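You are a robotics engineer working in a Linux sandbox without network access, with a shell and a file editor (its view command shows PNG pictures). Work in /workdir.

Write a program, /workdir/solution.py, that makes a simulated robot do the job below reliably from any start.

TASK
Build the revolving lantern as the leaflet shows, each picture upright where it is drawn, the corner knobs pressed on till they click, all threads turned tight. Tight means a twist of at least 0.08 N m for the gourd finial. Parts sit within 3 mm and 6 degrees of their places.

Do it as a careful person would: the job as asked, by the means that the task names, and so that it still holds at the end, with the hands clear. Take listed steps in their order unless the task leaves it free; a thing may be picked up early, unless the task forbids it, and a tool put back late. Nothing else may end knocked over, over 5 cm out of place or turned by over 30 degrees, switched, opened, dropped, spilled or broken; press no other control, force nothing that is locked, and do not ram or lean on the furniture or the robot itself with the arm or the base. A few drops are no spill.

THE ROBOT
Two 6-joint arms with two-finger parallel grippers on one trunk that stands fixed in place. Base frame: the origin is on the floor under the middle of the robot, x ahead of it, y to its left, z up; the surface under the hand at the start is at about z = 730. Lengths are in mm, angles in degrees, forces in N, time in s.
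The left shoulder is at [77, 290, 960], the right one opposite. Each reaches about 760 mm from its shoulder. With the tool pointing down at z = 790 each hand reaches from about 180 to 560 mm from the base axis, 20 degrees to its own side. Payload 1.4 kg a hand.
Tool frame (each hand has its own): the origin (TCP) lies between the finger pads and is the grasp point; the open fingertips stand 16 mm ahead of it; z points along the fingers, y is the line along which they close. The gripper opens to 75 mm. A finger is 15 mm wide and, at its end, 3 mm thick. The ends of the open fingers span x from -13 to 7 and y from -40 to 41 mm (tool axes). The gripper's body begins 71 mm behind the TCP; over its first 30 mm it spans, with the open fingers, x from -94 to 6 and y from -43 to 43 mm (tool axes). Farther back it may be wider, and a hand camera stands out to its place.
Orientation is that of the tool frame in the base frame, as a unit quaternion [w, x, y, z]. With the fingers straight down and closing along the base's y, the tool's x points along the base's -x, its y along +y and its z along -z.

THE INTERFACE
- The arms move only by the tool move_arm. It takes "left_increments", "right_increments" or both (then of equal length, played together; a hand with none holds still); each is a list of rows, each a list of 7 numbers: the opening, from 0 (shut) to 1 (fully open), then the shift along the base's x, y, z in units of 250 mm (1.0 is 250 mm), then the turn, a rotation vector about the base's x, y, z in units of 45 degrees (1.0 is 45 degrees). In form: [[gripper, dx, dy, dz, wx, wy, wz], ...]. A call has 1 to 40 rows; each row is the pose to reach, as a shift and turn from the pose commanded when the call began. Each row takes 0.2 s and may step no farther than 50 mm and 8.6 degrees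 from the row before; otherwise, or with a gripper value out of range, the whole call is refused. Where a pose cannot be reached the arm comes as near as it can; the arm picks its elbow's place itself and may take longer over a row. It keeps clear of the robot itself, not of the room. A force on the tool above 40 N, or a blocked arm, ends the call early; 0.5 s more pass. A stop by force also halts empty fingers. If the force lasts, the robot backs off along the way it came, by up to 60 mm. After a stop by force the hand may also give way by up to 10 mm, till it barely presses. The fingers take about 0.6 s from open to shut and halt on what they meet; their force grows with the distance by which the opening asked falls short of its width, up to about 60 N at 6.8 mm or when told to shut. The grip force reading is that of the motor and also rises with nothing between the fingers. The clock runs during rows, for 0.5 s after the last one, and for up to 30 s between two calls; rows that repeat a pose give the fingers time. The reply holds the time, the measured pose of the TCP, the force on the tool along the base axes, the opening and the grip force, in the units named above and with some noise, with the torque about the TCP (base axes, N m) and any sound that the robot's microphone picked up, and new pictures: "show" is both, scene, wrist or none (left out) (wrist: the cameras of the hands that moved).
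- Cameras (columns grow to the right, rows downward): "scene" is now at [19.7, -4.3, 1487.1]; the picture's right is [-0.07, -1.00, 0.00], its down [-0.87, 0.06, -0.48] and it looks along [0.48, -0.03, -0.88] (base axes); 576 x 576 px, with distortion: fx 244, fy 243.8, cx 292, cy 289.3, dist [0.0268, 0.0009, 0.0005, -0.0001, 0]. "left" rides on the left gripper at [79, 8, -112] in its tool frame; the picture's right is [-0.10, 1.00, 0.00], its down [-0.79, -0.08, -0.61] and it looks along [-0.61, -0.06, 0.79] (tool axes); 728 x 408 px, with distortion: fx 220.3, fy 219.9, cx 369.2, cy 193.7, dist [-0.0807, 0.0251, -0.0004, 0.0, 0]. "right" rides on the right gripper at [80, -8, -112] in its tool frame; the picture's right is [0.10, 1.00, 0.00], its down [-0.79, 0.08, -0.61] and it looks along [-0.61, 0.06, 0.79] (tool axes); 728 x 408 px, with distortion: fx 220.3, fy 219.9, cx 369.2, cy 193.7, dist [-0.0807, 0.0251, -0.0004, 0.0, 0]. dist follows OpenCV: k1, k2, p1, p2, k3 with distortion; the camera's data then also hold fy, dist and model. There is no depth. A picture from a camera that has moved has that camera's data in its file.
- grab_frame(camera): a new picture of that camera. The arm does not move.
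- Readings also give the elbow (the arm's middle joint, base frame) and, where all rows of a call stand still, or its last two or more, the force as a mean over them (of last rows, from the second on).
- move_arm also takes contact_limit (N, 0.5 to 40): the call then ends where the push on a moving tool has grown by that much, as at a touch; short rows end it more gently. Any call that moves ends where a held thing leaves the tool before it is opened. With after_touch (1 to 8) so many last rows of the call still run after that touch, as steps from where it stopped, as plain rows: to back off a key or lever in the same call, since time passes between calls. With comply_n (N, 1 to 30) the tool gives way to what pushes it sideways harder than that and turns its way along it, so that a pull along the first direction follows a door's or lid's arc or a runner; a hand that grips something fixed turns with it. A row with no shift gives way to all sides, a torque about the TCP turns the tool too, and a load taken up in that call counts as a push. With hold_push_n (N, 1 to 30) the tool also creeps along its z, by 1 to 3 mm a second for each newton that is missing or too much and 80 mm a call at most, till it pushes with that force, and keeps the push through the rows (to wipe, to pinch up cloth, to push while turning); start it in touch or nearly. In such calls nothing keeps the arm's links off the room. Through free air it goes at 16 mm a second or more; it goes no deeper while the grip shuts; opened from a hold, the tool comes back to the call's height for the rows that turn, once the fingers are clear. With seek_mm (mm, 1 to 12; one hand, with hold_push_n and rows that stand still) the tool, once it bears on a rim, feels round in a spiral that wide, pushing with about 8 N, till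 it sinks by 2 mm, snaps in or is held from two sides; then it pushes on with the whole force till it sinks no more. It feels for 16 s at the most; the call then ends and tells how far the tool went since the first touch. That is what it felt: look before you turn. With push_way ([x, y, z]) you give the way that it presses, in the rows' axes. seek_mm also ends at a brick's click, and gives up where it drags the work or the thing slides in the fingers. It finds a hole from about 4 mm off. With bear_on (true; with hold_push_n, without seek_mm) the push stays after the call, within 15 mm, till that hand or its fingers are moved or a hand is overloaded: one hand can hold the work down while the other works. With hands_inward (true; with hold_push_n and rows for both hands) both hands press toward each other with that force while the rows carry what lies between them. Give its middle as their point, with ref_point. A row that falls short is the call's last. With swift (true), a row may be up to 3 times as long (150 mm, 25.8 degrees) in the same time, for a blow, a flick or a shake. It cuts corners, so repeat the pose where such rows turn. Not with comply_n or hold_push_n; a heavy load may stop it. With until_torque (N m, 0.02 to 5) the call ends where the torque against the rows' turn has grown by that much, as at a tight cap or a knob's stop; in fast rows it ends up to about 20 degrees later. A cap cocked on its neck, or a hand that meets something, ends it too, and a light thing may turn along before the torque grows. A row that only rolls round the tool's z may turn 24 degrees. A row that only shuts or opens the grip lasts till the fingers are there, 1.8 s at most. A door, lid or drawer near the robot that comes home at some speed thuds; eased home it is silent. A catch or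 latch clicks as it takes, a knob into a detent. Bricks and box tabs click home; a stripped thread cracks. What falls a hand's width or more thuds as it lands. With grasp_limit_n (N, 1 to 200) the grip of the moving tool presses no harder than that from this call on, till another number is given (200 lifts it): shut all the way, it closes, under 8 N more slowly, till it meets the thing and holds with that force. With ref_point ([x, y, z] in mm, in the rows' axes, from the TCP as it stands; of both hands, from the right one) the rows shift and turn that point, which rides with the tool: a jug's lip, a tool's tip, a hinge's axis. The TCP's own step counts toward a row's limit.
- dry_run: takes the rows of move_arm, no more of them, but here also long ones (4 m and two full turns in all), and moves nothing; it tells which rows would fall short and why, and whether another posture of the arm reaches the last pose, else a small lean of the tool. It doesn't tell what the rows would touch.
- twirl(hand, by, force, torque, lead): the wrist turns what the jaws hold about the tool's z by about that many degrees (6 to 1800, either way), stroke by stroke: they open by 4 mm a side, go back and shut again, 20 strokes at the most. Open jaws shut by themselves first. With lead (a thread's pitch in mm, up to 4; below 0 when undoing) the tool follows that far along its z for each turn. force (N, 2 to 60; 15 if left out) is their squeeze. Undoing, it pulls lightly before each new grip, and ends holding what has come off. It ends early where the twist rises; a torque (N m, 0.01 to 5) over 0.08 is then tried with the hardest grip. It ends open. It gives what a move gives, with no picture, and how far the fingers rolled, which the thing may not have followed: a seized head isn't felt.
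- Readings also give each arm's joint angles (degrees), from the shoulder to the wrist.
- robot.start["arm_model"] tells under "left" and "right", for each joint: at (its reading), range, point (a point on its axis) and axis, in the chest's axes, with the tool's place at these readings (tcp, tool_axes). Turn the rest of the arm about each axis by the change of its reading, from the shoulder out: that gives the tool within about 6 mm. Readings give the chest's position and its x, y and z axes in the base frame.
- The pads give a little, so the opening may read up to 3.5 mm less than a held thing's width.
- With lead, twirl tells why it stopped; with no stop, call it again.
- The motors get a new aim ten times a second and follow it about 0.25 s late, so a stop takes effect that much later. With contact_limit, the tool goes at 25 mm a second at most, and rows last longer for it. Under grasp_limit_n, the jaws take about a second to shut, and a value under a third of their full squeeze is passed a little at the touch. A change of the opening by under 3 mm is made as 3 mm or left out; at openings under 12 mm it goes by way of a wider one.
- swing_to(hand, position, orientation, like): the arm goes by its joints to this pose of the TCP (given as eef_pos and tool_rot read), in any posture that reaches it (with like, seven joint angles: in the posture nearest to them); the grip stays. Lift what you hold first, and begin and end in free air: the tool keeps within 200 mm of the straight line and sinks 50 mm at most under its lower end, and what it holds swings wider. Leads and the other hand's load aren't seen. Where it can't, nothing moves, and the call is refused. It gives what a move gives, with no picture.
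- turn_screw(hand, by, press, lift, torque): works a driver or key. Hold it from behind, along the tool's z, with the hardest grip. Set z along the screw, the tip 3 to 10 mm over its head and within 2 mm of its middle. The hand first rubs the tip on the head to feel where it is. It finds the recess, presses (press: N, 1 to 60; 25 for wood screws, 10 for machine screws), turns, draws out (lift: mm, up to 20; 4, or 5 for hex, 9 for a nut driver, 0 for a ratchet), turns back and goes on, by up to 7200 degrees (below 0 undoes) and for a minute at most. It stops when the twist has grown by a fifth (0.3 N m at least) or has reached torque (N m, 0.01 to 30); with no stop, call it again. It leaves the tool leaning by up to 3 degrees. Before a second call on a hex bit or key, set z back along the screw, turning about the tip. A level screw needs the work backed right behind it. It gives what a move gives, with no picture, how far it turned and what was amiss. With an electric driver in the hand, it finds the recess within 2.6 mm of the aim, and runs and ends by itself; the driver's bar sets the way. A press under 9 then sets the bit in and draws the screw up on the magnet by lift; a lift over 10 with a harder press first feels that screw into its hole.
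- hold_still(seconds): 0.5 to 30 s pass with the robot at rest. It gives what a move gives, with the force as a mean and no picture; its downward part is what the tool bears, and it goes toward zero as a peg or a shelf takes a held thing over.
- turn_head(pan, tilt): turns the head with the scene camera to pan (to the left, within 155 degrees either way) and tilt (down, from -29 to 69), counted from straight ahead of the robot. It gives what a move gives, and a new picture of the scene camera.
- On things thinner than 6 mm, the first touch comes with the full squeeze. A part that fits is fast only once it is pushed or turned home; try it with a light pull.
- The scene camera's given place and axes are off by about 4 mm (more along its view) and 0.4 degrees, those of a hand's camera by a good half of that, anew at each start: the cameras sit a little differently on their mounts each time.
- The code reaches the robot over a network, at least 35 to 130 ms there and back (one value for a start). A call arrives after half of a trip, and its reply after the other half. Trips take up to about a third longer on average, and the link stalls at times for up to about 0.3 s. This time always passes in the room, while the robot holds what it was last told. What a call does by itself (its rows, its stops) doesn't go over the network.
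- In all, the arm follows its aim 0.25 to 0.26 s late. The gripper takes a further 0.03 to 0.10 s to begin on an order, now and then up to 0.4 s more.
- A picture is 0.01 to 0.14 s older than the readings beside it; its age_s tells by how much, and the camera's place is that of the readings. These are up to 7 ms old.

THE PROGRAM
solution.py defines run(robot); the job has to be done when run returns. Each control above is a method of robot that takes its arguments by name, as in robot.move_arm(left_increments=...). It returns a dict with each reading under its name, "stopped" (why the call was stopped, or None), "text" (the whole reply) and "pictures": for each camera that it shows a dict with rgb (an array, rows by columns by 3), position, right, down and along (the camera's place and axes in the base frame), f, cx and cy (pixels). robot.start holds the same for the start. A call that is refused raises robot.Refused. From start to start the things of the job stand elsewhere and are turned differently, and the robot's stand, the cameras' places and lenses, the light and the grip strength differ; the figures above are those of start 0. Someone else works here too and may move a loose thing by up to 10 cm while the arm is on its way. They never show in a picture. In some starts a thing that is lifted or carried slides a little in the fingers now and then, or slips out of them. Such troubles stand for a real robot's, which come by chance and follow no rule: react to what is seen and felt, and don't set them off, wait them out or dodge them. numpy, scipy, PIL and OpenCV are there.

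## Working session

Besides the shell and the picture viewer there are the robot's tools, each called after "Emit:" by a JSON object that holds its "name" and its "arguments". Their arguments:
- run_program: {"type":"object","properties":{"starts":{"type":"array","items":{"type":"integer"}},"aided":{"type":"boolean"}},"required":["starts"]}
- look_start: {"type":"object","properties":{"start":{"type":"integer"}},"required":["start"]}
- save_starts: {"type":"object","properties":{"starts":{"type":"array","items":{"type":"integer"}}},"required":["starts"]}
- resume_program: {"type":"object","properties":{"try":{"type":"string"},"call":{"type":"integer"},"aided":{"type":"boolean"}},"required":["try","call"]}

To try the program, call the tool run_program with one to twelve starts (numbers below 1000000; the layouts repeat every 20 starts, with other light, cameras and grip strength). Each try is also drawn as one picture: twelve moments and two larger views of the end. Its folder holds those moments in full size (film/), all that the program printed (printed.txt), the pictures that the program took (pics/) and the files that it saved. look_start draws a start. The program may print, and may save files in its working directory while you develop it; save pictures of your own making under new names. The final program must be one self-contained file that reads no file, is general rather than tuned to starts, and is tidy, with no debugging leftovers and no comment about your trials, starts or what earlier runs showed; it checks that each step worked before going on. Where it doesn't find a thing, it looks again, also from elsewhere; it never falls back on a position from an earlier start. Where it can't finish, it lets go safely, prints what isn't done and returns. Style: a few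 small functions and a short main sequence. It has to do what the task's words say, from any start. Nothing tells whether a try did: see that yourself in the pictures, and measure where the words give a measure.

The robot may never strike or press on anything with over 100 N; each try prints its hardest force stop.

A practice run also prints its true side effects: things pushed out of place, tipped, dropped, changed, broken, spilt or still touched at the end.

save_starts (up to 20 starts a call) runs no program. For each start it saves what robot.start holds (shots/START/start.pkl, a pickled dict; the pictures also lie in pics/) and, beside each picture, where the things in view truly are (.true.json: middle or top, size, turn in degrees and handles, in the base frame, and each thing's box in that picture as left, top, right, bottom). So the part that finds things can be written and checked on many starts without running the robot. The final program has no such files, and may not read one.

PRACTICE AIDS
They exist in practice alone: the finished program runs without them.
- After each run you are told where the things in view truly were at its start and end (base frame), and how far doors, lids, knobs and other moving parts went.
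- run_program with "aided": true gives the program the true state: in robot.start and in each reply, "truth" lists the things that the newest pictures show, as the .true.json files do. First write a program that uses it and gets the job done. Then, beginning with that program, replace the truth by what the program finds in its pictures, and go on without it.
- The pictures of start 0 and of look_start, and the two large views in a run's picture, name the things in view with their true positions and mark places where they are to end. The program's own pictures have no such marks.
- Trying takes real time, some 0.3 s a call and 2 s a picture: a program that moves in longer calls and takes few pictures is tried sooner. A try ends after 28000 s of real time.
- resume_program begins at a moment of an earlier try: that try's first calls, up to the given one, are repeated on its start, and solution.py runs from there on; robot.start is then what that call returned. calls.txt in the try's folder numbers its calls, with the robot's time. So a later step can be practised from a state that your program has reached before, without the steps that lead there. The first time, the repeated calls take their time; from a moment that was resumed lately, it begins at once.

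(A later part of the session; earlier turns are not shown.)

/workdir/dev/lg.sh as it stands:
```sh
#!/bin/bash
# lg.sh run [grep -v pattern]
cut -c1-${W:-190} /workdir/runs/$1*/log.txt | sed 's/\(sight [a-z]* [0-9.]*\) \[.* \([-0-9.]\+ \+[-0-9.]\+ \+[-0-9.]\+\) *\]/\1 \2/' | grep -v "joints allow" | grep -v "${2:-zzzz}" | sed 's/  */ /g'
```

```bash
cd /workdir/dev; ./lg.sh 019 "stoop\|swing"
```

```text
[0|0] ===== star
[0|0] plan 30 [ 3 5 15 44 12 0 89 -91]
[3|515] locate 0.88 [ 2.68 6.07 -0.07 -3.51 0.02 -1.03]
[4|520] at grip [1.55 0.23 0.87] [-0.28 0.13 0.14]
[5|523] gripped star 2.5 31.5 [ 2.02 -0.22 1.61]
[7|526] locate 0.57 [ 0.26 2.65 0.03 0.19 0.21 -2.62]
[11|539] locate 0.88 [ 0.05 1.22 -0.02 0.19 0. -1.21]
[11|539] sight left 0.73 349.05 -61.57 -0.93
[11|539] hover [ 2.04 2.88 -1.65] [ 4.12 0.09 150.92] [ 0.17 -0.6 -1. ]
[12|545] down [ 0.6 -0.13 107.45] [-0.05 -0.22 0.25] [7.5, -3.8, 1.6]
[13|549] down [ 0.19 -0.4 7.14] [-0.43 0.06 -0.03] [-0.1, -0.2, 5.2]
[18|558] sight left 0.73 348.94 -61.4 -0.98
[18|558] locate 0.5 [ 0.03 0.92 0.07 -1.99 0.07 -1.66]
[18|558] SAVED state18.pkl 557.9
[18|558] ===== lotus
[18|558] plan 42 [ 4 18 17 50 12 0 89 -1]
[21|569] locate 0.72 [ 6.02 7.26 -0.17 -3.12 0.05 -1.23]
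[22|574] at grip [ 1.15 -0.98 0.22] [ 0.11 0. -0.24]
[23|577] gripped lotus 2.5 31.2 [ 1.91 -0.27 1.05]
[25|580] locate 0.66 [ 0.13 2.35 -0.05 0.16 0.23 -2.47]
[28|588] locate 0.59 [ 0.01 0.35 -0.16 -0.02 0.06 -0.44]
[28|588] sight left 0.31 351.86 -61.25 -0.57
[28|588] hover [ 0.84 -0.45 -1.11] [ -1.12 0.61 153.03] [ 0.08 0.25 -0.32]
[29|594] down [ -6.78 6.51 126.37] [2.06 1.71 0.37] [3.7, -7.3, 5.3]
[30|594] locate 0.6 [-0.03 0.07 1.26 -0.06 -1.05 -0.14]
[30|594] sight left 0.28 351.15 -61.45 -0.52
[30|594] stuck [ -4.7 6.43 127.59] [2.01 0.66 0.21]
[33|601] locate 0.63 [ 0.01 0.08 0.19 0.16 -0.11 -0.04]
[33|601] sight left 0.28 352.48 -61.45 -0.26
[33|601] hover [-0.21 -0.25 -0.24] [ 0.44 0.65 153.96] [ 0.13 -0.24 -0.03]
[34|607] down [ -7.11 6.28 126.48] [2.26 1.79 0.41] [2.6, -7.3, 4.9]
[35|607] locate 0.58 [ 0.06 -0.1 1.4 -0.04 -1.21 0.05]
[35|607] sight left 0.26 353.35 -62.13 -0.64
[35|607] stuck [ -4.62 6.08 127.82] [2.23 0.58 0.44]
[38|614] locate 0.62 [ 0.02 0.1 -0. 0.13 -0.04 -0.02]
[38|614] sight left 0.27 353.34 -61.61 -0.14
[38|614] hover [ 0.7 -1. 1.25] [ -0.61 1.35 155.25] [ 0.53 -0.2 -0. ]
[39|620] down [ -7.45 4.16 125.74] [1.85 1.96 0.56] [3.7, -6.2, 4.6]
[40|620] locate 0.56 [ 0.2 -0.14 1.95 0.03 -1.9 0.05]
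[40|620] sight left 0.27 355.14 -61.37 -0.42
[40|620] stuck [ -3.45 4.06 127.61] [1.89 0.06 0.58]
[43|626] locate 0.62 [ 0.04 0.15 -0. 0.18 -0.07 -0.05]
[43|626] sight left 0.32 354.35 -61.81 0.05
[43|626] hover [ 0.67 -0.34 1.11] [ -0.5 0.83 155.11] [ 0.31 -0.26 0.03]
[44|632] down [ -8.6 4.27 127.29] [1.99 2.32 0.62] [3.2, -5.2, 3.8]
[45|632] locate 0.66 [ 0.31 -0.11 1.36 -0.01 -1.46 0.01]
[45|632] sight left 0.28 355.34 -61.46 0.14
[45|632] stuck [ -5.34 4.13 128.54] [1.99 0.86 0.61]
[46|636] Traceback (most recent call last):
 File "solution.py", line 985, in run
 _run(_Robot(robot))
 ~~~~^^^^^^^^^^^^^^^
 File "solution.py", line 927, in run
 held = place(a, kind, held, seat, lantern, cloud)
 File "solution.py", line 820, in place
 raise Trouble('stuck')
<run_path>.Trouble: stuck

[46|636] real 96.68219804763794 cpu 4.452789921
```

```bash
cd /workdir; ls; ls dev dev/src; wc -l dev/src/*.py dev/xlib.py dev/x7.py; ls runs | tail -20
```

```text
__pycache__
dev
pics
runs
shots
solution.py
start0
tab.py
dev:
build.sh
calib.pkl
calib1.0.pkl
calib1.6.pkl
calib2.2.pkl
cam.py
cat.py
devhook.py
fake.py
fits.pkl
fits.py
kin.py
lg.sh
lib0.py
meas.py
mont.py
plot.py
reach.py
src
st.py
state.sh
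t1.py
t10.py
t11.py
t2.py
t3.py
t4.py
t5.py
t6.py
t7.py
t8.py
t9.py
viz.py
x1.py
x2.py
x3.py
x4.py
x5.py
x6.py
x7.py
x8.py
x9.py
xlib.py

dev/src:
a_geom.py
b_see.py
c_parts.py
d_arm.py
e_hand.py
  109 dev/src/a_geom.py
  250 dev/src/b_see.py
   45 dev/src/c_parts.py
  275 dev/src/d_arm.py
  158 dev/src/e_hand.py
   69 dev/xlib.py
   32 dev/x7.py
  938 total
005_start0
005_start1
005_start2
006_start0
006_start1
006_start19
007_start0
008_start0
008_start1
009_start0
010_start0
011_start0
012_start0
013_start0
014_start0
015_start0
016_start0
017_start0
018_start0
019_start0
```

```bash
cd /workdir/dev; cat src/a_geom.py src/b_see.py
```

```text
import dataclasses
import functools

import cv2
import numpy as np
from scipy.linalg import block_diag
from scipy.spatial import ConvexHull
from scipy.spatial.transform import Rotation


# ---------------------------------------------------------------- poses (4 x 4, mm and degrees)

def pose(place=(0, 0, 0), turn=(0, 0, 0)):
    """A pose from a position and a rotation vector."""
    out = np.eye(4)
    out[:3, :3] = cv2.Rodrigues(np.radians(np.array(turn, float)))[0]
    out[:3, 3] = place
    return out


def at(x=0., y=0., z=0., yaw=0.):
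    return pose((x, y, z), (0, 0, yaw))


def inv(frame):
    out = np.eye(4)
    out[:3, :3] = frame[:3, :3].T
    out[:3, 3] = -frame[:3, 3] @ frame[:3, :3]
    return out


def carry(frame, points):
    return np.asarray(points, float) @ frame[:3, :3].T + frame[:3, 3]


def turn_of(frame):
    return Rotation.from_matrix(frame[:3, :3]).as_rotvec(degrees=True)


def yaw_of(frame):
    return np.degrees(np.arctan2(frame[1, 0], frame[0, 0]))


def wrap(angle, period=360):
    return (angle + period / 2) % period - period / 2


def norm(vectors):
    return np.linalg.norm(vectors, axis=-1)


def unit(vectors):
    return vectors / (norm(vectors)[..., None] + 1e-12)


# ---------------------------------------------------------------- solids

class Piece:
    """A convex solid."""

    def __init__(self, corners):
        self.corners = np.array(corners, float)
        hull = ConvexHull(self.corners)
        self.planes, self.faces = np.unique(hull.equations.round(6), axis=0), self.corners[hull.simplices]

    def outline(self, eye):
        """The closed chain of corners that bounds the solid as seen from eye."""
        rays = self.corners - eye
        ahead = unit(unit(rays).mean(0))
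        across = unit(np.cross(ahead, (.36, .48, .8)))
        flat = rays @ np.c_[across, np.cross(ahead, across)] / np.maximum(rays @ ahead, 1e-3)[:, None]
        return self.corners[cv2.convexHull(flat.astype('f4'), returnPoints=False, clockwise=True)[:, 0]]

    def blocks(self, eye, points, reach):
        """Whether the sight lines to the points, taken reach times as long, pass through it."""
        start = self.planes[:, :3] @ eye + self.planes[:, 3]
        slope = (points - eye) @ self.planes[:, :3].T
        slope[np.abs(slope) < 1e-9] = 1e-9
        cross = -start / slope
        enter = np.where(slope < 0, cross, 0).max(1)
        return enter < np.where(slope > 0, cross, reach).min(1).clip(max=reach)

    def cloud(self, spacing=9.):
        """Points spread over its surface."""
        count = int(np.ptp(self.corners, axis=0).max() / spacing * 1.5) + 1
        shares = np.array([(a, b, count - a - b) for a in range(count + 1) for b in range(count + 1 - a)]) / count
        points = (shares @ self.faces).reshape(-1, 3)
        return points[np.unique((points / spacing * 1.5).round(), axis=0, return_index=True)[1]]

    def gap(self, points):
        return (points @ self.planes[:, :3].T + self.planes[:, 3]).max(-1)


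def ring(radius, z, x=0., y=0., count=32):
    angle = np.arange(count) * 2 * np.pi / count
    return np.c_[x + radius * np.cos(angle), y + radius * np.sin(angle), np.full(count, z)]


def oblong(half_x, half_y, z, x=0., y=0.):
    return np.array([(x + a * half_x, y + b * half_y, z) for a, b in ((1, 1), (-1, 1), (-1, -1), (1, -1))], float)


def turned(*profile, count=32):
    """A solid of revolution from (radius, z) pairs."""
    return Piece(np.vstack([ring(radius, z, count=count) for radius, z in profile]))


def block(half_x, half_y, low, high, x=0., y=0.):
    return Piece(np.vstack([oblong(half_x, half_y, z, x, y) for z in (low, high)]))


# ---------------------------------------------------------------- pictures

def soft(value, low, high):
    return np.clip((value - low) / (high - low), 0, 1)


def red(rgb):
    r, g, b = np.moveaxis(rgb, -1, 0)
    return soft((r + b - 2 * g) / (r + g + b + 60), .01, .14) * soft((r - g) / (r + g + 40), .02, .12)


def lacquer(rgb):
    """Red paint in the light, against other colours and against the dark of a hole or a side."""
    return red(rgb) * soft(rgb[..., 0], 25, 130)


def yellow(rgb):
    r, g, b = np.moveaxis(rgb, -1, 0)
    return soft((np.minimum(r, g) - b) / (g + b + 30), .02, .18)


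def gold(rgb):
    r, g, b = np.moveaxis(rgb, -1, 0)
    return soft((np.minimum(r, g) - b) / (g + b + 30), .1, .5)


def green(rgb):
    r, g, b = np.moveaxis(rgb, -1, 0)
    return soft((g - np.maximum(r, b)) / (g + r + 30), -.02, .16)


def blue(rgb):
    r, g, b = np.moveaxis(rgb, -1, 0)
    return soft((b - r) / (b + r + 30), .05, .3)


def bright(rgb):
    return np.log(rgb.sum(-1) + 30)


def look_up(image, pixels):
    grid = np.clip(pixels, -9, 2000).astype('f4').reshape(len(pixels), -1, 2)
    found = cv2.remap(image, grid, None, cv2.INTER_LINEAR, borderMode=cv2.BORDER_REPLICATE)
    return found.reshape(pixels.shape[:-1] + image.shape[2:])


def colour_cast(data):
    """A camera's colour cast, from the dark greys in a picture, which are mostly the robot's own."""
    pixels = np.asarray(data['rgb'], 'f4')[::2, ::2].reshape(-1, 3) + .5
    pixels = pixels[(pixels[:, 1] > 20) & (pixels[:, 1] < 80)]
    hues, middle = np.log(pixels / pixels[:, 1:2]), np.zeros(3, 'f4')
    for width in (.25, .15, .1, .08, .06):
        middle = np.median(hues[np.abs(hues - middle).max(1) < width], 0)
    return np.exp(middle) / np.float32((1, 1, .98))


class Picture:
    """One picture with its lens; points are given in the camera's frame."""

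    def __init__(self, data, cast=1):
        self.rgb, self.levels = np.asarray(data['rgb'], 'f4') / cast, {}
        self.focal = np.array([data['f'], data.get('fy', data['f'])])
        self.middle = np.array([data['cx'], data['cy']])
        self.dist = np.array(data.get('dist', np.zeros(5)), float)
        self.size = np.array(self.rgb.shape[1::-1])
        self.eye = pose(data['position'])
        self.eye[:3, :3] = Rotation.from_matrix(np.c_[data['right'], data['down'], data['along']]).as_matrix()

    def pixels(self, points):
        flat = points[..., :2] / np.maximum(points[..., 2:], 1.)
        x, y = np.moveaxis(flat, -1, 0)
        r2 = x * x + y * y
        k1, k2, p1, p2, _ = self.dist
        skew = np.stack([2 * p1 * x * y + p2 * (r2 + 2 * x * x), p1 * (r2 + 2 * y * y) + 2 * p2 * x * y], -1)
        return (flat * (1 + k1 * r2 + k2 * r2 * r2)[..., None] + skew) * self.focal + self.middle

    def rays(self, pixels):
        lens = np.array([[self.focal[0], 0, self.middle[0]], [0, self.focal[1], self.middle[1]], [0, 0, 1]])
        flat = cv2.undistortPointsIter(np.array(pixels, float).reshape(-1, 1, 2), lens, self.dist, None, None,
                                       (cv2.TERM_CRITERIA_COUNT, 30, 0))[:, 0]
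        return np.c_[flat, np.ones(len(flat))]

    def shows(self, pixels, margin=3):
        return ((pixels > margin) & (pixels < self.size - 1 - margin)).all(-1)

    def colours(self, pixels):
        return look_up(self.rgb, pixels)

    def level(self, pixels, tint, blur):
        if (tint, blur) not in self.levels:
            self.levels[tint, blur] = cv2.GaussianBlur(tint(self.rgb).astype('f4'), (0, 0), blur)
        return look_up(self.levels[tint, blur], pixels)

    def edges(self, pixels, outward, tint, width):
        """How far outward each pixel's edge lies, where the tint falls off, and how clear it is."""
        steps = np.arange(-width - 1.5, width + 1.6, .5)
        level = tint(self.colours(pixels[:, None] + outward[:, None] * steps[:, None]))
        fall = level[:, :-6] + level[:, 1:-5] + level[:, 2:-4] - level[:, 4:-2] - level[:, 5:-1] - level[:, 6:]
        best = (fall * (1 - .3 * (steps[3:-3] / width) ** 2)).argmax(1)
        shift, clear = steps[3:-3][best], fall[np.arange(len(best)), best] / 3
        near = np.arange(-2, 2.1, .5)
        for _ in range(2):
            rgb = self.colours(pixels[:, None] + outward[:, None] * (shift[:, None] + near)[..., None])
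            contrast = rgb[:, 0] - rgb[:, -1]
            share = ((rgb - rgb[:, -1:]) * contrast[:, None]).sum(-1) / (contrast ** 2).sum(-1).clip(1)[:, None]
            shift = shift + np.clip(share.clip(0, 1).sum(1) * .5 - 2.25, -.75, .75)
        return shift, soft(clear, .1, .4) * soft(norm(contrast), 8, 30)


class Shape:
    """A body of convex pieces, and flat marks on it: loops with the tint inside if counterclockwise from above.

    Both are given with the tint that sets them off, or pieces with None if their outline is not to be looked for.
    """

    def __init__(self, solids, marks=()):
        self.solids, self.marks = list(solids), list(marks)
        self.pieces = [piece for piece, _ in solids]

    def __add__(self, other):
        return Shape(self.solids + other.solids, self.marks + other.marks)

    def moved(self, frame, traced=True):
        return Shape([(Piece(carry(frame, piece.corners)), tint if traced else None) for piece, tint in self.solids],
                     [(carry(frame, loop), tint) for loop, tint in self.marks if traced])

    def cloud(self):
        return np.vstack([piece.cloud() for piece in self.pieces])

    def samples(self, picture, frame, covers=(), spacing=3.):
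        """Visible points on its edges, their directions and tints; frame and covers are in the camera's frame."""
        eye = inv(frame)[:3, 3]
        loops = [(piece.outline(eye), tint, piece) for piece, tint in self.solids if tint]
        loops += [(loop, tint, None) for loop, tint in self.marks
                  if abs(unit(np.cross(loop[1] - loop[0], loop[2] - loop[1])) @ unit(loop.mean(0) - eye)) > .2]
        points, ways, tints = [np.zeros((0, 3))], [np.zeros((0, 3))], []
        for loop, tint, own in loops:
            sides = np.roll(loop, -1, 0) - loop
            sight = loop + sides / 2 - eye
            length = norm(np.cross(sides, unit(sight))) / norm(sight) * picture.focal[0]
            ends = np.r_[0, np.cumsum(length)]
            count = int(np.clip(ends[-1] / spacing, 10, 240))
            along = (np.arange(count) + .5) * ends[-1] / count
            side = np.searchsorted(ends, along) - 1
            point = loop[side] + sides[side] * ((along - ends[side]) / length[side])[:, None]
            way = unit(sides[side])
            outside = point + unit(np.cross(point - eye, way)) * -.004 * norm(point - eye)[:, None]
            seen = np.ones(count, bool)
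            for piece in self.pieces:
                if piece is not own:
                    seen &= ~(piece.blocks(eye, outside, 9.) if own else piece.blocks(eye, point, .995))
            points.append(point[seen])
            ways.append(way[seen])
            tints += [tint] * seen.sum()
        points, ways, tints = np.vstack(points), np.vstack(ways), np.array(tints, object)
        ahead = carry(frame, points)
        seen = picture.shows(picture.pixels(ahead)) & (ahead[:, 2] > 10)
        seen &= ~hidden(ahead, covers)
        return points[seen], ways[seen], tints[seen]


def hidden(points, covers, margin=.008):
    """Which points (camera frame) lie behind, or within an angle of, the covers: (shape, frame) pairs."""
    out = np.zeros(len(points), bool)
    nudges = margin * np.array([(1, 0, 0), (-1, 0, 0), (0, 1, 0), (0, -1, 0)])
    spread = (points + nudges[:, None] * points[:, 2:]).reshape(-1, 3)
    for shape, frame in covers:
        back = inv(frame)
        local = carry(back, spread)
        for piece in shape.pieces:
            out |= piece.blocks(back[:3, 3], local, .995).reshape(4, -1).any(0)
    return out


def normals(picture, frame, points, ways):
    pixels = picture.pixels(carry(frame, points))
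    way = unit(picture.pixels(carry(frame, points + .1 * ways)) - pixels)
    return pixels, np.c_[-way[:, 1], way[:, 0]]


def fit(picture, shape, place, spread, start, covers=(), widths=(4, 3, 2, 1.5)):
    """Fits unknowns of covariance spread so that the shape's edges meet those in the picture.

    place(unknowns) is the shape's frame in the camera's. Blur may shift all edges of a tint a little in or out.
    Returns the unknowns, their covariance and the share of the edges that was found.
    """
    points, ways, tints = shape.samples(picture, place(start), covers)
    if len(points) < 8:
        return start, spread, 0.
    count, kinds = len(start), list(dict.fromkeys(tints))
    swell = np.array([tints == tint for tint in kinds], float).T
    prior = block_diag(np.linalg.inv(spread), np.eye(len(kinds)) / .25 ** 2)
    x = np.r_[start, np.zeros(len(kinds))]
    for width in widths:
        pixels, outward = normals(picture, place(x[:count]), points, ways)
        shift, weight = np.zeros(len(pixels)), np.zeros(len(pixels))
        for tint in kinds:
            these = tints == tint
            shift[these], weight[these] = picture.edges(pixels[these], outward[these], tint, width)
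        shift -= swell @ x[count:]
        nudged = np.array([picture.pixels(carry(place(x[:count] + step), points)) for step in .01 * np.eye(count)])
        slopes = np.c_[((nudged - pixels) * outward).sum(-1).T / .01, swell]
        step = np.zeros(len(x))
        for scale in np.geomspace(width / 2, width / 5, 4):
            trust = weight / (1 + ((shift - slopes @ step) / scale) ** 2) / max(scale, .6) ** 2
            information = prior + slopes.T @ (slopes * trust[:, None])
            step = np.linalg.solve(information, slopes.T @ (trust * shift) - prior @ x)
        x = x + step
    share = np.mean((np.abs(shift - slopes @ step) < .8) & (weight > .25))
    return x[:count], np.linalg.inv(information)[:count, :count], share


def search(picture, shape, frames, covers=(), reach=2.5):
    """How well the shape matches the picture in each of many frames near to the first."""
    points, ways, tints = shape.samples(picture, frames[0], covers, spacing=6.)
    if not len(points):
        return np.zeros(len(frames))
    turns, places = frames[:, :3, :3].transpose(0, 2, 1), frames[:, None, :3, 3]
    pixels = picture.pixels(points @ turns + places)
    way = unit(picture.pixels((points + .1 * ways) @ turns + places) - pixels)
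    outward = np.stack([-way[..., 1], way[..., 0]], -1) * reach
    score = np.zeros(len(frames))
    for tint in set(tints):
        these = tints == tint
        inner, outer = (picture.level(pixels[:, these] + side * outward[:, these], tint, reach / 2) for side in (-1, 1))
        score += ((inner - outer).clip(-.3, .6) * picture.shows(pixels[:, these])).sum(1)
    return score / len(points)


def poses(twists):
    """Many poses at once, from rows of a shift and a rotation vector."""
    out = np.tile(np.eye(4), (len(twists), 1, 1))
    out[:, :3, :3], out[:, :3, 3] = Rotation.from_rotvec(twists[:, 3:], degrees=True).as_matrix(), twists[:, :3]
    return out


def find(picture, shape, place, spread, covers=()):
    """Like fit, for one shape, but first tries many values of the unknowns."""
    frame = place(np.zeros(len(spread)))
    nudged = [inv(frame) @ place(step) for step in .1 * np.eye(len(spread))]
    slopes = np.array([np.r_[change[:3, 3], turn_of(change)] for change in nudged]) / .1
    draws = np.random.default_rng(0).normal(size=(1500, len(spread))) @ np.linalg.cholesky(spread).T
    draws[0], best = 0, np.zeros(len(spread))
    for scale, reach in ((1.2, 3.), (.3, 2.)):
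        trials = best + scale * draws
        best = trials[search(picture, shape, frame @ poses(trials @ slopes), covers, reach).argmax()]
    return fit(picture, shape, place, spread, best, covers)
```

```bash
cd /workdir/dev; cat src/c_parts.py src/d_arm.py
```

```text
# ---------------------------------------------------------------- the parts, each in its own frame with z up

TABLE, TRAY, DECK = 730., 736., 754.
CORNERS = ((60, 60), (-60, 60), (-60, -60), (60, -60))
WELLS = ((33, 0), (-33, 0))

BASE = Shape([(block(75, 75, -14, 0), None)], [
    (loop, lacquer) for loop in [oblong(75, 75, 0), ring(4.05, 0)[::-1]]
    + [oblong(5.1, 5.1, 0, *corner)[::-1] for corner in CORNERS] + [ring(19.6, 0, *well)[::-1] for well in WELLS]])
CANDLE = Shape([(turned((17.5, 0), (19, 1.5), (19, 25)), None)], [(ring(18, 25), bright)])
SPINDLE = Shape([(turned((6, 12), (6, 99)), yellow), (turned((2.5, 0), (4, 3), (4, 12)), yellow),
                 (turned((2.7, 99), (2.7, 117), (1, 122)), None)])
SPINDLE_HOLDER = Shape([(block(11, 11, 0, 10), yellow)])
DRUM = Shape([(turned((7, 53), (7, 64)), yellow), (turned((40.5, 0), (40.5, 52)), None)],
             [(ring(40.5, 52), bright), (ring(3, 64)[::-1], bright)])
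WHEEL = Shape([(turned((40, 0), (40, 7)), yellow), (turned((7, 0), (7, 17)), None)], [(ring(7, 17), red), (ring(3, 17)[::-1], lacquer)])
GROOVE = ((9.05, -1.8, 13), (9.05, -1.8, 131), (9.05, 1.8, 131), (9.05, 1.8, 13))
POST = Shape([(block(9, 9, 12, 138), yellow), (Piece([*oblong(3.5, 3.5, 0), *block(5, 5, 2, 12).corners]), yellow),
              (turned((4, 138), (4, 152), (1.5, 160)), yellow)],
             [(carry(at(yaw=yaw), GROOVE), bright) for yaw in (0, 90, 180, 270)])
POST_HOLDER = Shape([(block(12, 12, 0, 10), yellow)])
FIELD = ((-46.5, -1.55, 6), (46.5, -1.55, 6), (46.5, -1.55, 118), (-46.5, -1.55, 118))
PANELS = {tint: Shape([(Piece([*oblong(52, 1.5, 0), *block(54.5, 1.5, 4, 124).corners]), yellow)],
                      [(carry(at(yaw=yaw), FIELD), tint) for yaw in (0, 180)]) for tint in (red, gold, blue, green)}
RACK = Shape([(block(43, 6, 0, 10), None)])
ROOF = Shape([(block(75, 75, 0, 8), None), (turned((8.5, 8), (8.5, 20)), None), (turned((3, 20), (3, 30)), None)], [
    (loop, lacquer) for loop in [oblong(75, 75, 8)] + [ring(4.6, 8, *corner)[::-1] for corner in CORNERS]
    + [oblong(20, 20, 8, x * 29 / 60, y * 29 / 60)[::-1] for x, y in CORNERS]])
KNOB = Shape([(turned((9, 0), (9, 4), (9, 12), (7, 18), (4, 22), (1, 23)), gold)])
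FINIAL = Shape([(turned((8, 0), (12.5, 5), (12.5, 12), (8, 17)), gold), (turned((5, 17), (7, 23), (5, 29), (1, 34)), gold)])

FINGER = [(x, y, z) for z, low, high, thick in ((16, -3, 7, 3), (-14, -19, 7, 13), (-48, -45, 7, 24.5), (-71, -48, 7, 24.5))
          for x in (low, high) for y in (0, thick)]
FINGERS = [Shape([(Piece(np.array(FINGER) * (1, side, 1)), None)]) for side in (1, -1)]
PALM = Shape([(Piece([(x, y, z) for x in (-94, 7) for y in (-46, 46) for z in (-67, -240)]), None)])
HOUSING = Shape([(Piece([(x, y, z) for x, z in ((97, -96), (113, -117), (80, -150), (0, -200), (0, -110))
                         for y in (-32, 32)]), None)])
STAND = Shape([(block(125, 440, 800, 866, x=38), None)] + [(Piece([*ring(58, 860, 60, y, 12), *ring(58, 1200, 60, y, 12)]), None) for y in (300, -300)])


def hand(width):
    """The gripper's shapes with their frames in the tool's frame."""
    return [(FINGERS[0], at(y=width / 2)), (FINGERS[1], at(y=-width / 2)), (PALM, at())]


# ---------------------------------------------------------------- the arms

JOINTS = [0, 1, 3, 4, 5, 6]
DOWN = pose(turn=(0, 180, 0))
OPENING = 75.
BACKLASH = np.array([.18, .08, .05, .03, .1, .06])
FRICTION = np.array([.37, 1.35, .7, .5, .72, .6])
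STIFFNESS = np.array([80, 80, 80, 10, 10, 10])
PLAY = np.array([.08, .1, .1, .12, .1, .1])


class Trouble(Exception):
    """A step that did not work."""


class Arm:
    """One arm. Its joints' true angles differ from the readings by offsets that are learnt from pictures."""

    def __init__(self, robot, side):
        self.robot, self.side = robot, side
        model, chest = robot.start['arm_model'][side], np.array(robot.start['chest position'])
        self.zero, self.limits = np.array(model['at'])[JOINTS], np.array(model['range'], float)[JOINTS]
        self.limits += (3, -3)
        self.limits[2, 0] = 22
        self.pivots, self.axes = np.array(model['point'])[JOINTS] + chest, unit(np.array(model['axis'])[JOINTS])
        self.rest = pose(model['tcp'] + chest)
        self.rest[:3, :3] = Rotation.from_matrix(np.transpose(model['tool_axes'])).as_matrix()
        self.mount = inv(self.rest) @ Picture(robot.start['pictures'][side]).eye
        self.cast = colour_cast(robot.start['pictures'][side])
        self.read, self.sent, self.slack = self.zero.copy(), self.zero.copy(), np.zeros(6)
        self.lead = np.array([-FRICTION, FRICTION])
        self.opening = self.width = robot.start[side + '_gripper_width']
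        self.reply, self.load = robot.start, []
        # joint offsets, shift and turn of the camera on its mount, passing play of the joints, the base's place and yaw
        self.errors = np.zeros(21)
        self.spread = np.diag(np.r_[1, .8, .8, 2, 2, 3, 2, 2, 2, .2, .2, .2, PLAY, 1, 1, 1] ** 2)

    def chain(self, angles):
        """The tool's pose at these angles, and how it moves for each degree of each joint."""
        frame, pivots, axes = np.eye(4), np.zeros((6, 3)), np.zeros((6, 3))
        for j, change in enumerate(angles - self.zero):
            pivots[j], axes[j] = carry(frame, self.pivots[j]), frame[:3, :3] @ self.axes[j]
            swing = pose(turn=self.axes[j] * change)
            swing[:3, 3] = self.pivots[j] - swing[:3, :3] @ self.pivots[j]
            frame = frame @ swing
        frame = frame @ self.rest
        return frame, np.c_[np.radians(np.cross(axes, frame[:3, 3] - pivots)), axes].T

    def offsets(self, errors=None):
        errors = self.errors if errors is None else errors
        return errors[:6] + errors[12:18] - self.slack

    def tool(self, errors=None):
        return self.chain(self.read + self.offsets(errors))[0]

    def lens(self, errors=None):
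        """The camera's pose in the tool's frame."""
        errors = self.errors if errors is None else errors
        return pose(errors[6:9]) @ self.mount @ pose(turn=errors[9:12])

    def eye(self, errors=None):
        return self.tool(errors) @ self.lens(errors)

    def solve(self, goal, angles=None):
        """The readings at which the tool truly is at goal, leaning where it must, and its miss in mm and degrees."""
        if angles is None:
            way = goal[:2, 3] - self.pivots[0, :2]
            heading = np.degrees(np.arctan2(way[1], way[0]))
            roll = wrap(heading - yaw_of(goal @ pose(turn=(0, 180, 0))))
            angles = np.array([heading * self.axes[0, 2], 30, 80, 50, 90, np.clip(roll, -110, 110) * self.axes[0, 2]])
        weights, offsets, (low, high) = np.array([1, 1, 1, .7, .7, .7]), self.offsets(), self.limits.T
        for _ in range(20):
            frame, slopes = self.chain(angles + offsets)
            miss = np.r_[goal[:3, 3] - frame[:3, 3], turn_of(goal @ inv(frame))]
            slopes, free = slopes * weights[:, None], np.ones(6, bool)
            for _ in range(3):
                step = np.linalg.solve(slopes.T @ slopes * np.outer(free, free) + .01 * np.eye(6),
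                                       slopes.T @ (miss * weights) * free)
                stuck = (angles <= low) & (step < 0) | (angles >= high) & (step > 0)
                if not stuck.any():
                    break
                free &= ~stuck
            if np.abs(step).max() < .004:
                break
            angles = np.clip(angles + step * min(1, 25 / np.abs(step).max()), low, high)
        return angles, norm(miss)

    def note(self, reply):
        """Takes in a reply; the TCP's reading refines the rounded joint angles."""
        angles = np.array(reply[self.side + '_joint angles'])[JOINTS]
        frame, slopes = self.chain(angles)
        slopes = slopes[:3]
        miss = reply[self.side + '_eef_pos'] - frame[:3, 3]
        angles = angles + slopes.T @ np.linalg.solve(slopes @ slopes.T + 6 * np.eye(3), miss)
        self.slack = np.clip(self.slack + angles - self.read, -BACKLASH, BACKLASH)
        self.read, self.reply, self.width = angles, reply, reply[self.side + '_gripper_width']

    def send(self, path, still=3, **options):
        """Plays a list of commanded joint angles, a row each."""
        path = [np.clip(angles, *(self.limits + (-2.5, 2.5)).T) for angles in path]
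        rows, last = [], self.sent
        for angles in path:
            before, after = self.chain(last)[0], self.chain(angles)[0]
            count = int(max(norm(after[:3, 3] - before[:3, 3]) / 42, norm(turn_of(after @ inv(before))) / 7.5)) + 1
            rows += list(np.linspace(last, angles, count + 1)[1:])
            last = angles
        rows += [last] * still
        while rows:
            start, steps = self.chain(self.sent)[0], []
            while rows and len(steps) < 40 and (not steps or norm(steps[-1][4:]) < 3.3):
                self.sent = rows.pop(0)
                frame = self.chain(self.sent)[0]
                steps.append([float(self.opening / OPENING), *((frame[:3, 3] - start[:3, 3]) / 250).tolist(),
                              *(turn_of(frame @ inv(start)) / 45).tolist()])
            self.note(self.robot.move_arm(**{self.side + '_increments': steps}, **options))
            hitch = self.reply['stopped'] or 'out of reach' in self.reply['text'] and 'out of reach'
            if hitch:
                self.rebase()
                raise Trouble(f'{self.side} arm stopped: {hitch}')

    def reaches(self, stops):
        """Asks the robot whether the arm keeps clear of its own body through these joint readings."""
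        start, rows = self.chain(self.sent)[0], []
        for angles in (*np.linspace(self.read, stops[0], 5)[1:], *stops[1:]):
            frame = self.chain(angles + (0, 2, 1, -.5, 0, 0))[0]
            rows.append([.5, *((frame[:3, 3] - start[:3, 3]) / 250).tolist(), *(turn_of(frame @ inv(start)) / 45).tolist()])
        return 'short' not in self.robot.dry_run(**{self.side + '_increments': rows})['text']

    def follow(self, path, free=True, still=3, **options):
        """Leads the joints' readings along path, each pushed just far enough ahead to beat its friction."""
        path = np.array([self.read, *path])
        moves = np.diff(path, axis=0)
        ways = np.zeros_like(moves)
        for i in range(len(moves)):
            ahead = path[min(i + 3, len(moves))] - path[i]
            ways[i] = np.where(np.abs(ahead) > .03, np.sign(ahead), ways[i - 1])
        leads = self.lead.mean(0) + ways * (self.lead[1] - self.lead[0]) / 2
        self.send(path[1:] + leads, still, **options)
        if free:
            moved = (self.read - path[max(0, len(path) - 6)]) * ways[-1] > .12
            short = (path[-1] - self.read) * ways[-1] > .06
            change = np.clip(path[-1] - self.read, -1, 1) * np.where(moved, .4, short * .8)
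            self.lead[0] += change * np.where(ways[-1] < 0, 1, .15)
            self.lead[1] += change * np.where(ways[-1] > 0, 1, .15)

    def line(self, goal, step):
        """Joint readings along the straight line from where the tool is to goal."""
        start, angles, path = self.tool(), self.read, []
        shift, turn = goal[:3, 3] - start[:3, 3], turn_of(goal @ inv(start))
        count = int(max(norm(shift), norm(turn) * 5) / step) + 1
        for share in np.arange(1, count + 1) / count:
            frame = pose(turn=turn * share) @ start
            frame[:3, 3] = start[:3, 3] + shift * share
            angles, miss = self.solve(frame, angles)
            path.append(angles)
        if miss > 15:
            raise Trouble(f'{self.side} arm cannot reach {goal[:3, 3].round()}')
        return path

    def move(self, goal, step=15., **options):
        """Goes straight to goal, slowing down at the end."""
        path = self.line(goal, step)
        last = path[-2] if len(path) > 1 else self.read
        self.follow(path[:-1] + [last + (path[-1] - last) * share for share in (.5, .8, 1)], **options)

    def gap(self, tool, cloud, width, load=()):
        """How far the hand and its load keep from the points of cloud, the robot's stand and the trays."""
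        bodies = [*hand(width), (HOUSING, at()), *load]
        own = np.vstack([carry(tool @ frame, piece.corners) for shape, frame in bodies[2:] for piece in shape.pieces])
        skin = np.vstack([own, carry(tool, HOUSING.cloud[::5]), carry(tool, PALM.cloud[::15])])
        gaps = [own[:, 2].min() - TRAY] + [piece.gap(skin).min() for piece in STAND.pieces]
        cloud = cloud[norm(cloud - tool[:3, 3]) < 260]
        if len(cloud):
            gaps += [piece.gap(carry(inv(tool @ frame), cloud)).min() for shape, frame in bodies for piece in shape.pieces]
        return min(gaps)

    def route(self, stops):
        """Joint readings for each row of a way through stops, eased at each."""
        path = []
        for start, end in zip(stops, stops[1:]):
            before, after = self.chain(start)[0], self.chain(end)[0]
            rows = max(np.abs((end - start) / (5, 5, 6, 7, 7, 7.5)).max(), norm(turn_of(after @ inv(before))) / 7,
                       norm(after[:3, 3] - before[:3, 3]) / 38)
            if rows > .02:
                speeds = np.minimum(np.arange(1., rows + 3.5), 3)
                speeds = np.minimum(speeds, speeds[::-1])
                path += [start + (end - start) * share for share in np.cumsum(speeds) / speeds.sum()]
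        return path or [stops[-1]]

    def raised(self, angles, height):
        frame = self.chain(angles + self.offsets())[0]
        return angles if frame[2, 3] > height else self.solve(at(z=height - frame[2, 3]) @ frame, angles)[0]

    def swing(self, end, cloud=np.zeros((0, 3))):
        """Goes by the joints, as high as it takes to clear the points of cloud."""
        def gaps(path):
            return [self.gap(self.chain(angles + self.offsets())[0], cloud, max(self.width, self.opening), self.load)
                    for angles in path]

        wanted, best = min(22, min(gaps([self.read, end])) - 1), None
        low = min(self.chain(angles)[0][2, 3] for angles in (self.read, end))
        for height in np.r_[0, np.arange(low + 40, 1130, 35)]:
            path = self.route([self.read, self.raised(self.read, height), self.raised(end, height), end])
            fine = np.vstack([np.linspace(a, b, 3)[1:] for a, b in zip([self.read, *path], path)])
            least = min(gaps(fine))
            if best is None or least > best[0]:
                best = least, path
            if least >= wanted:
                break
        log('swing', self.side, round(wanted), round(best[0]), round(height), len(best[1]))
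        if best[0] < min(wanted, 5):
            raise Trouble(f'{self.side} arm finds no free way')
        self.follow(best[1])

    def stoop(self, goal, sink=0., rise=20., axis=(0, 0, 1)):
        """Comes onto goal along axis, and on by sink, in one even move in which no joint has to break free late."""
        end = self.solve(goal, self.read)[0]
        heights = np.r_[np.arange(rise, 24, -10), np.arange(20, 0, -4), np.linspace(0, -sink, int(np.ceil(sink / 4)) + 1)]
        path = np.array([self.solve(at(*height * np.array(axis)) @ goal, end)[0] for height in heights])
        moves = end - path[0]
        ways = np.where(end - path[np.argmax(heights <= 20)] < -.3, -1, 1)
        path -= ways * np.maximum(1.1 - moves * ways, 0) * soft(heights, rise * .45, rise)[:, None]
        path += ways * BACKLASH - self.slack
        back = np.array(self.route([self.read, path[0]]))
        back += np.where(path[0] > self.read, self.lead[1], self.lead[0])
        self.send([*back, *(path + np.where(ways > 0, self.lead[1], self.lead[0]))])
        if not sink:
            log('   stoop', ways, path[-1] - self.read)
            self.lead[(ways > 0).astype(int), range(6)] += .3 * np.clip(path[-1] - self.read, -.6, .6)

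    def press(self, point, forces, **options):
        """Bears down on a point of the tool with each force in turn, by loading the joints' springs."""
        frame, slopes = self.chain(self.read + self.offsets())
        levers = slopes[2] + np.radians(np.cross(slopes[3:].T, frame[:3, :3] @ point))[:, 2]
        self.send([self.read - force * np.degrees(np.degrees(levers) / 1000 / STIFFNESS) for force in forces], **options)

    def rebase(self):
        """Makes the commanded pose a known one again, after the robot has changed it by itself."""
        self.sent = self.read.copy()
        frame = self.chain(self.sent)[0]
        self.note(self.robot.swing_to(hand=self.side, position=frame[:3, 3].tolist(), like=np.insert(self.sent, 2, 0).tolist(),
                                      orientation=np.roll(Rotation.from_matrix(frame[:3, :3]).as_quat(), 1).tolist()))

    def grip(self, width, **options):
        self.opening = width
        self.send([self.sent], still=6, **options)
        return self.width

    def photo(self):
        return Picture(self.robot.grab_frame(camera=self.side)['pictures'][self.side], self.cast)

    def site(self, errors=None):
        """The lantern's frame, on the deck of its base."""
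        x, y, yaw = (self.errors if errors is None else errors)[18:]
        return at(x, y, DECK, yaw)

    def expect(self, site, shift, turn):
        """Forgets where the lantern was."""
        self.errors[18:] = *site[:2, 3], yaw_of(site)
        self.spread[18:], self.spread[:, 18:] = 0, 0
        self.spread[18:, 18:] = np.diag([shift, shift, turn]) ** 2

    def sight(self, picture, shape, covers=(), drift=0.):
        """Learns from a picture of the lantern, which may have drifted by some mm. Tells whether it was seen."""
        self.errors[12:18], self.spread[12:18], self.spread[:, 12:18] = 0, 0, 0
        self.spread += np.diag(np.r_[np.zeros(12), PLAY, drift, drift, drift / 2] ** 2)
        covers = [(cover, inv(self.lens()) @ frame) for cover, frame in [*covers, *hand(self.width)]]
        change, spread, share = find(picture, shape, lambda x: inv(self.eye(self.errors + x)) @ self.site(self.errors + x),
                                     self.spread, covers)
        log('sight', self.side, round(share, 2), self.errors + change)
        if share > .45:
            self.errors, self.spread = self.errors + change, spread
        return share > .45
```

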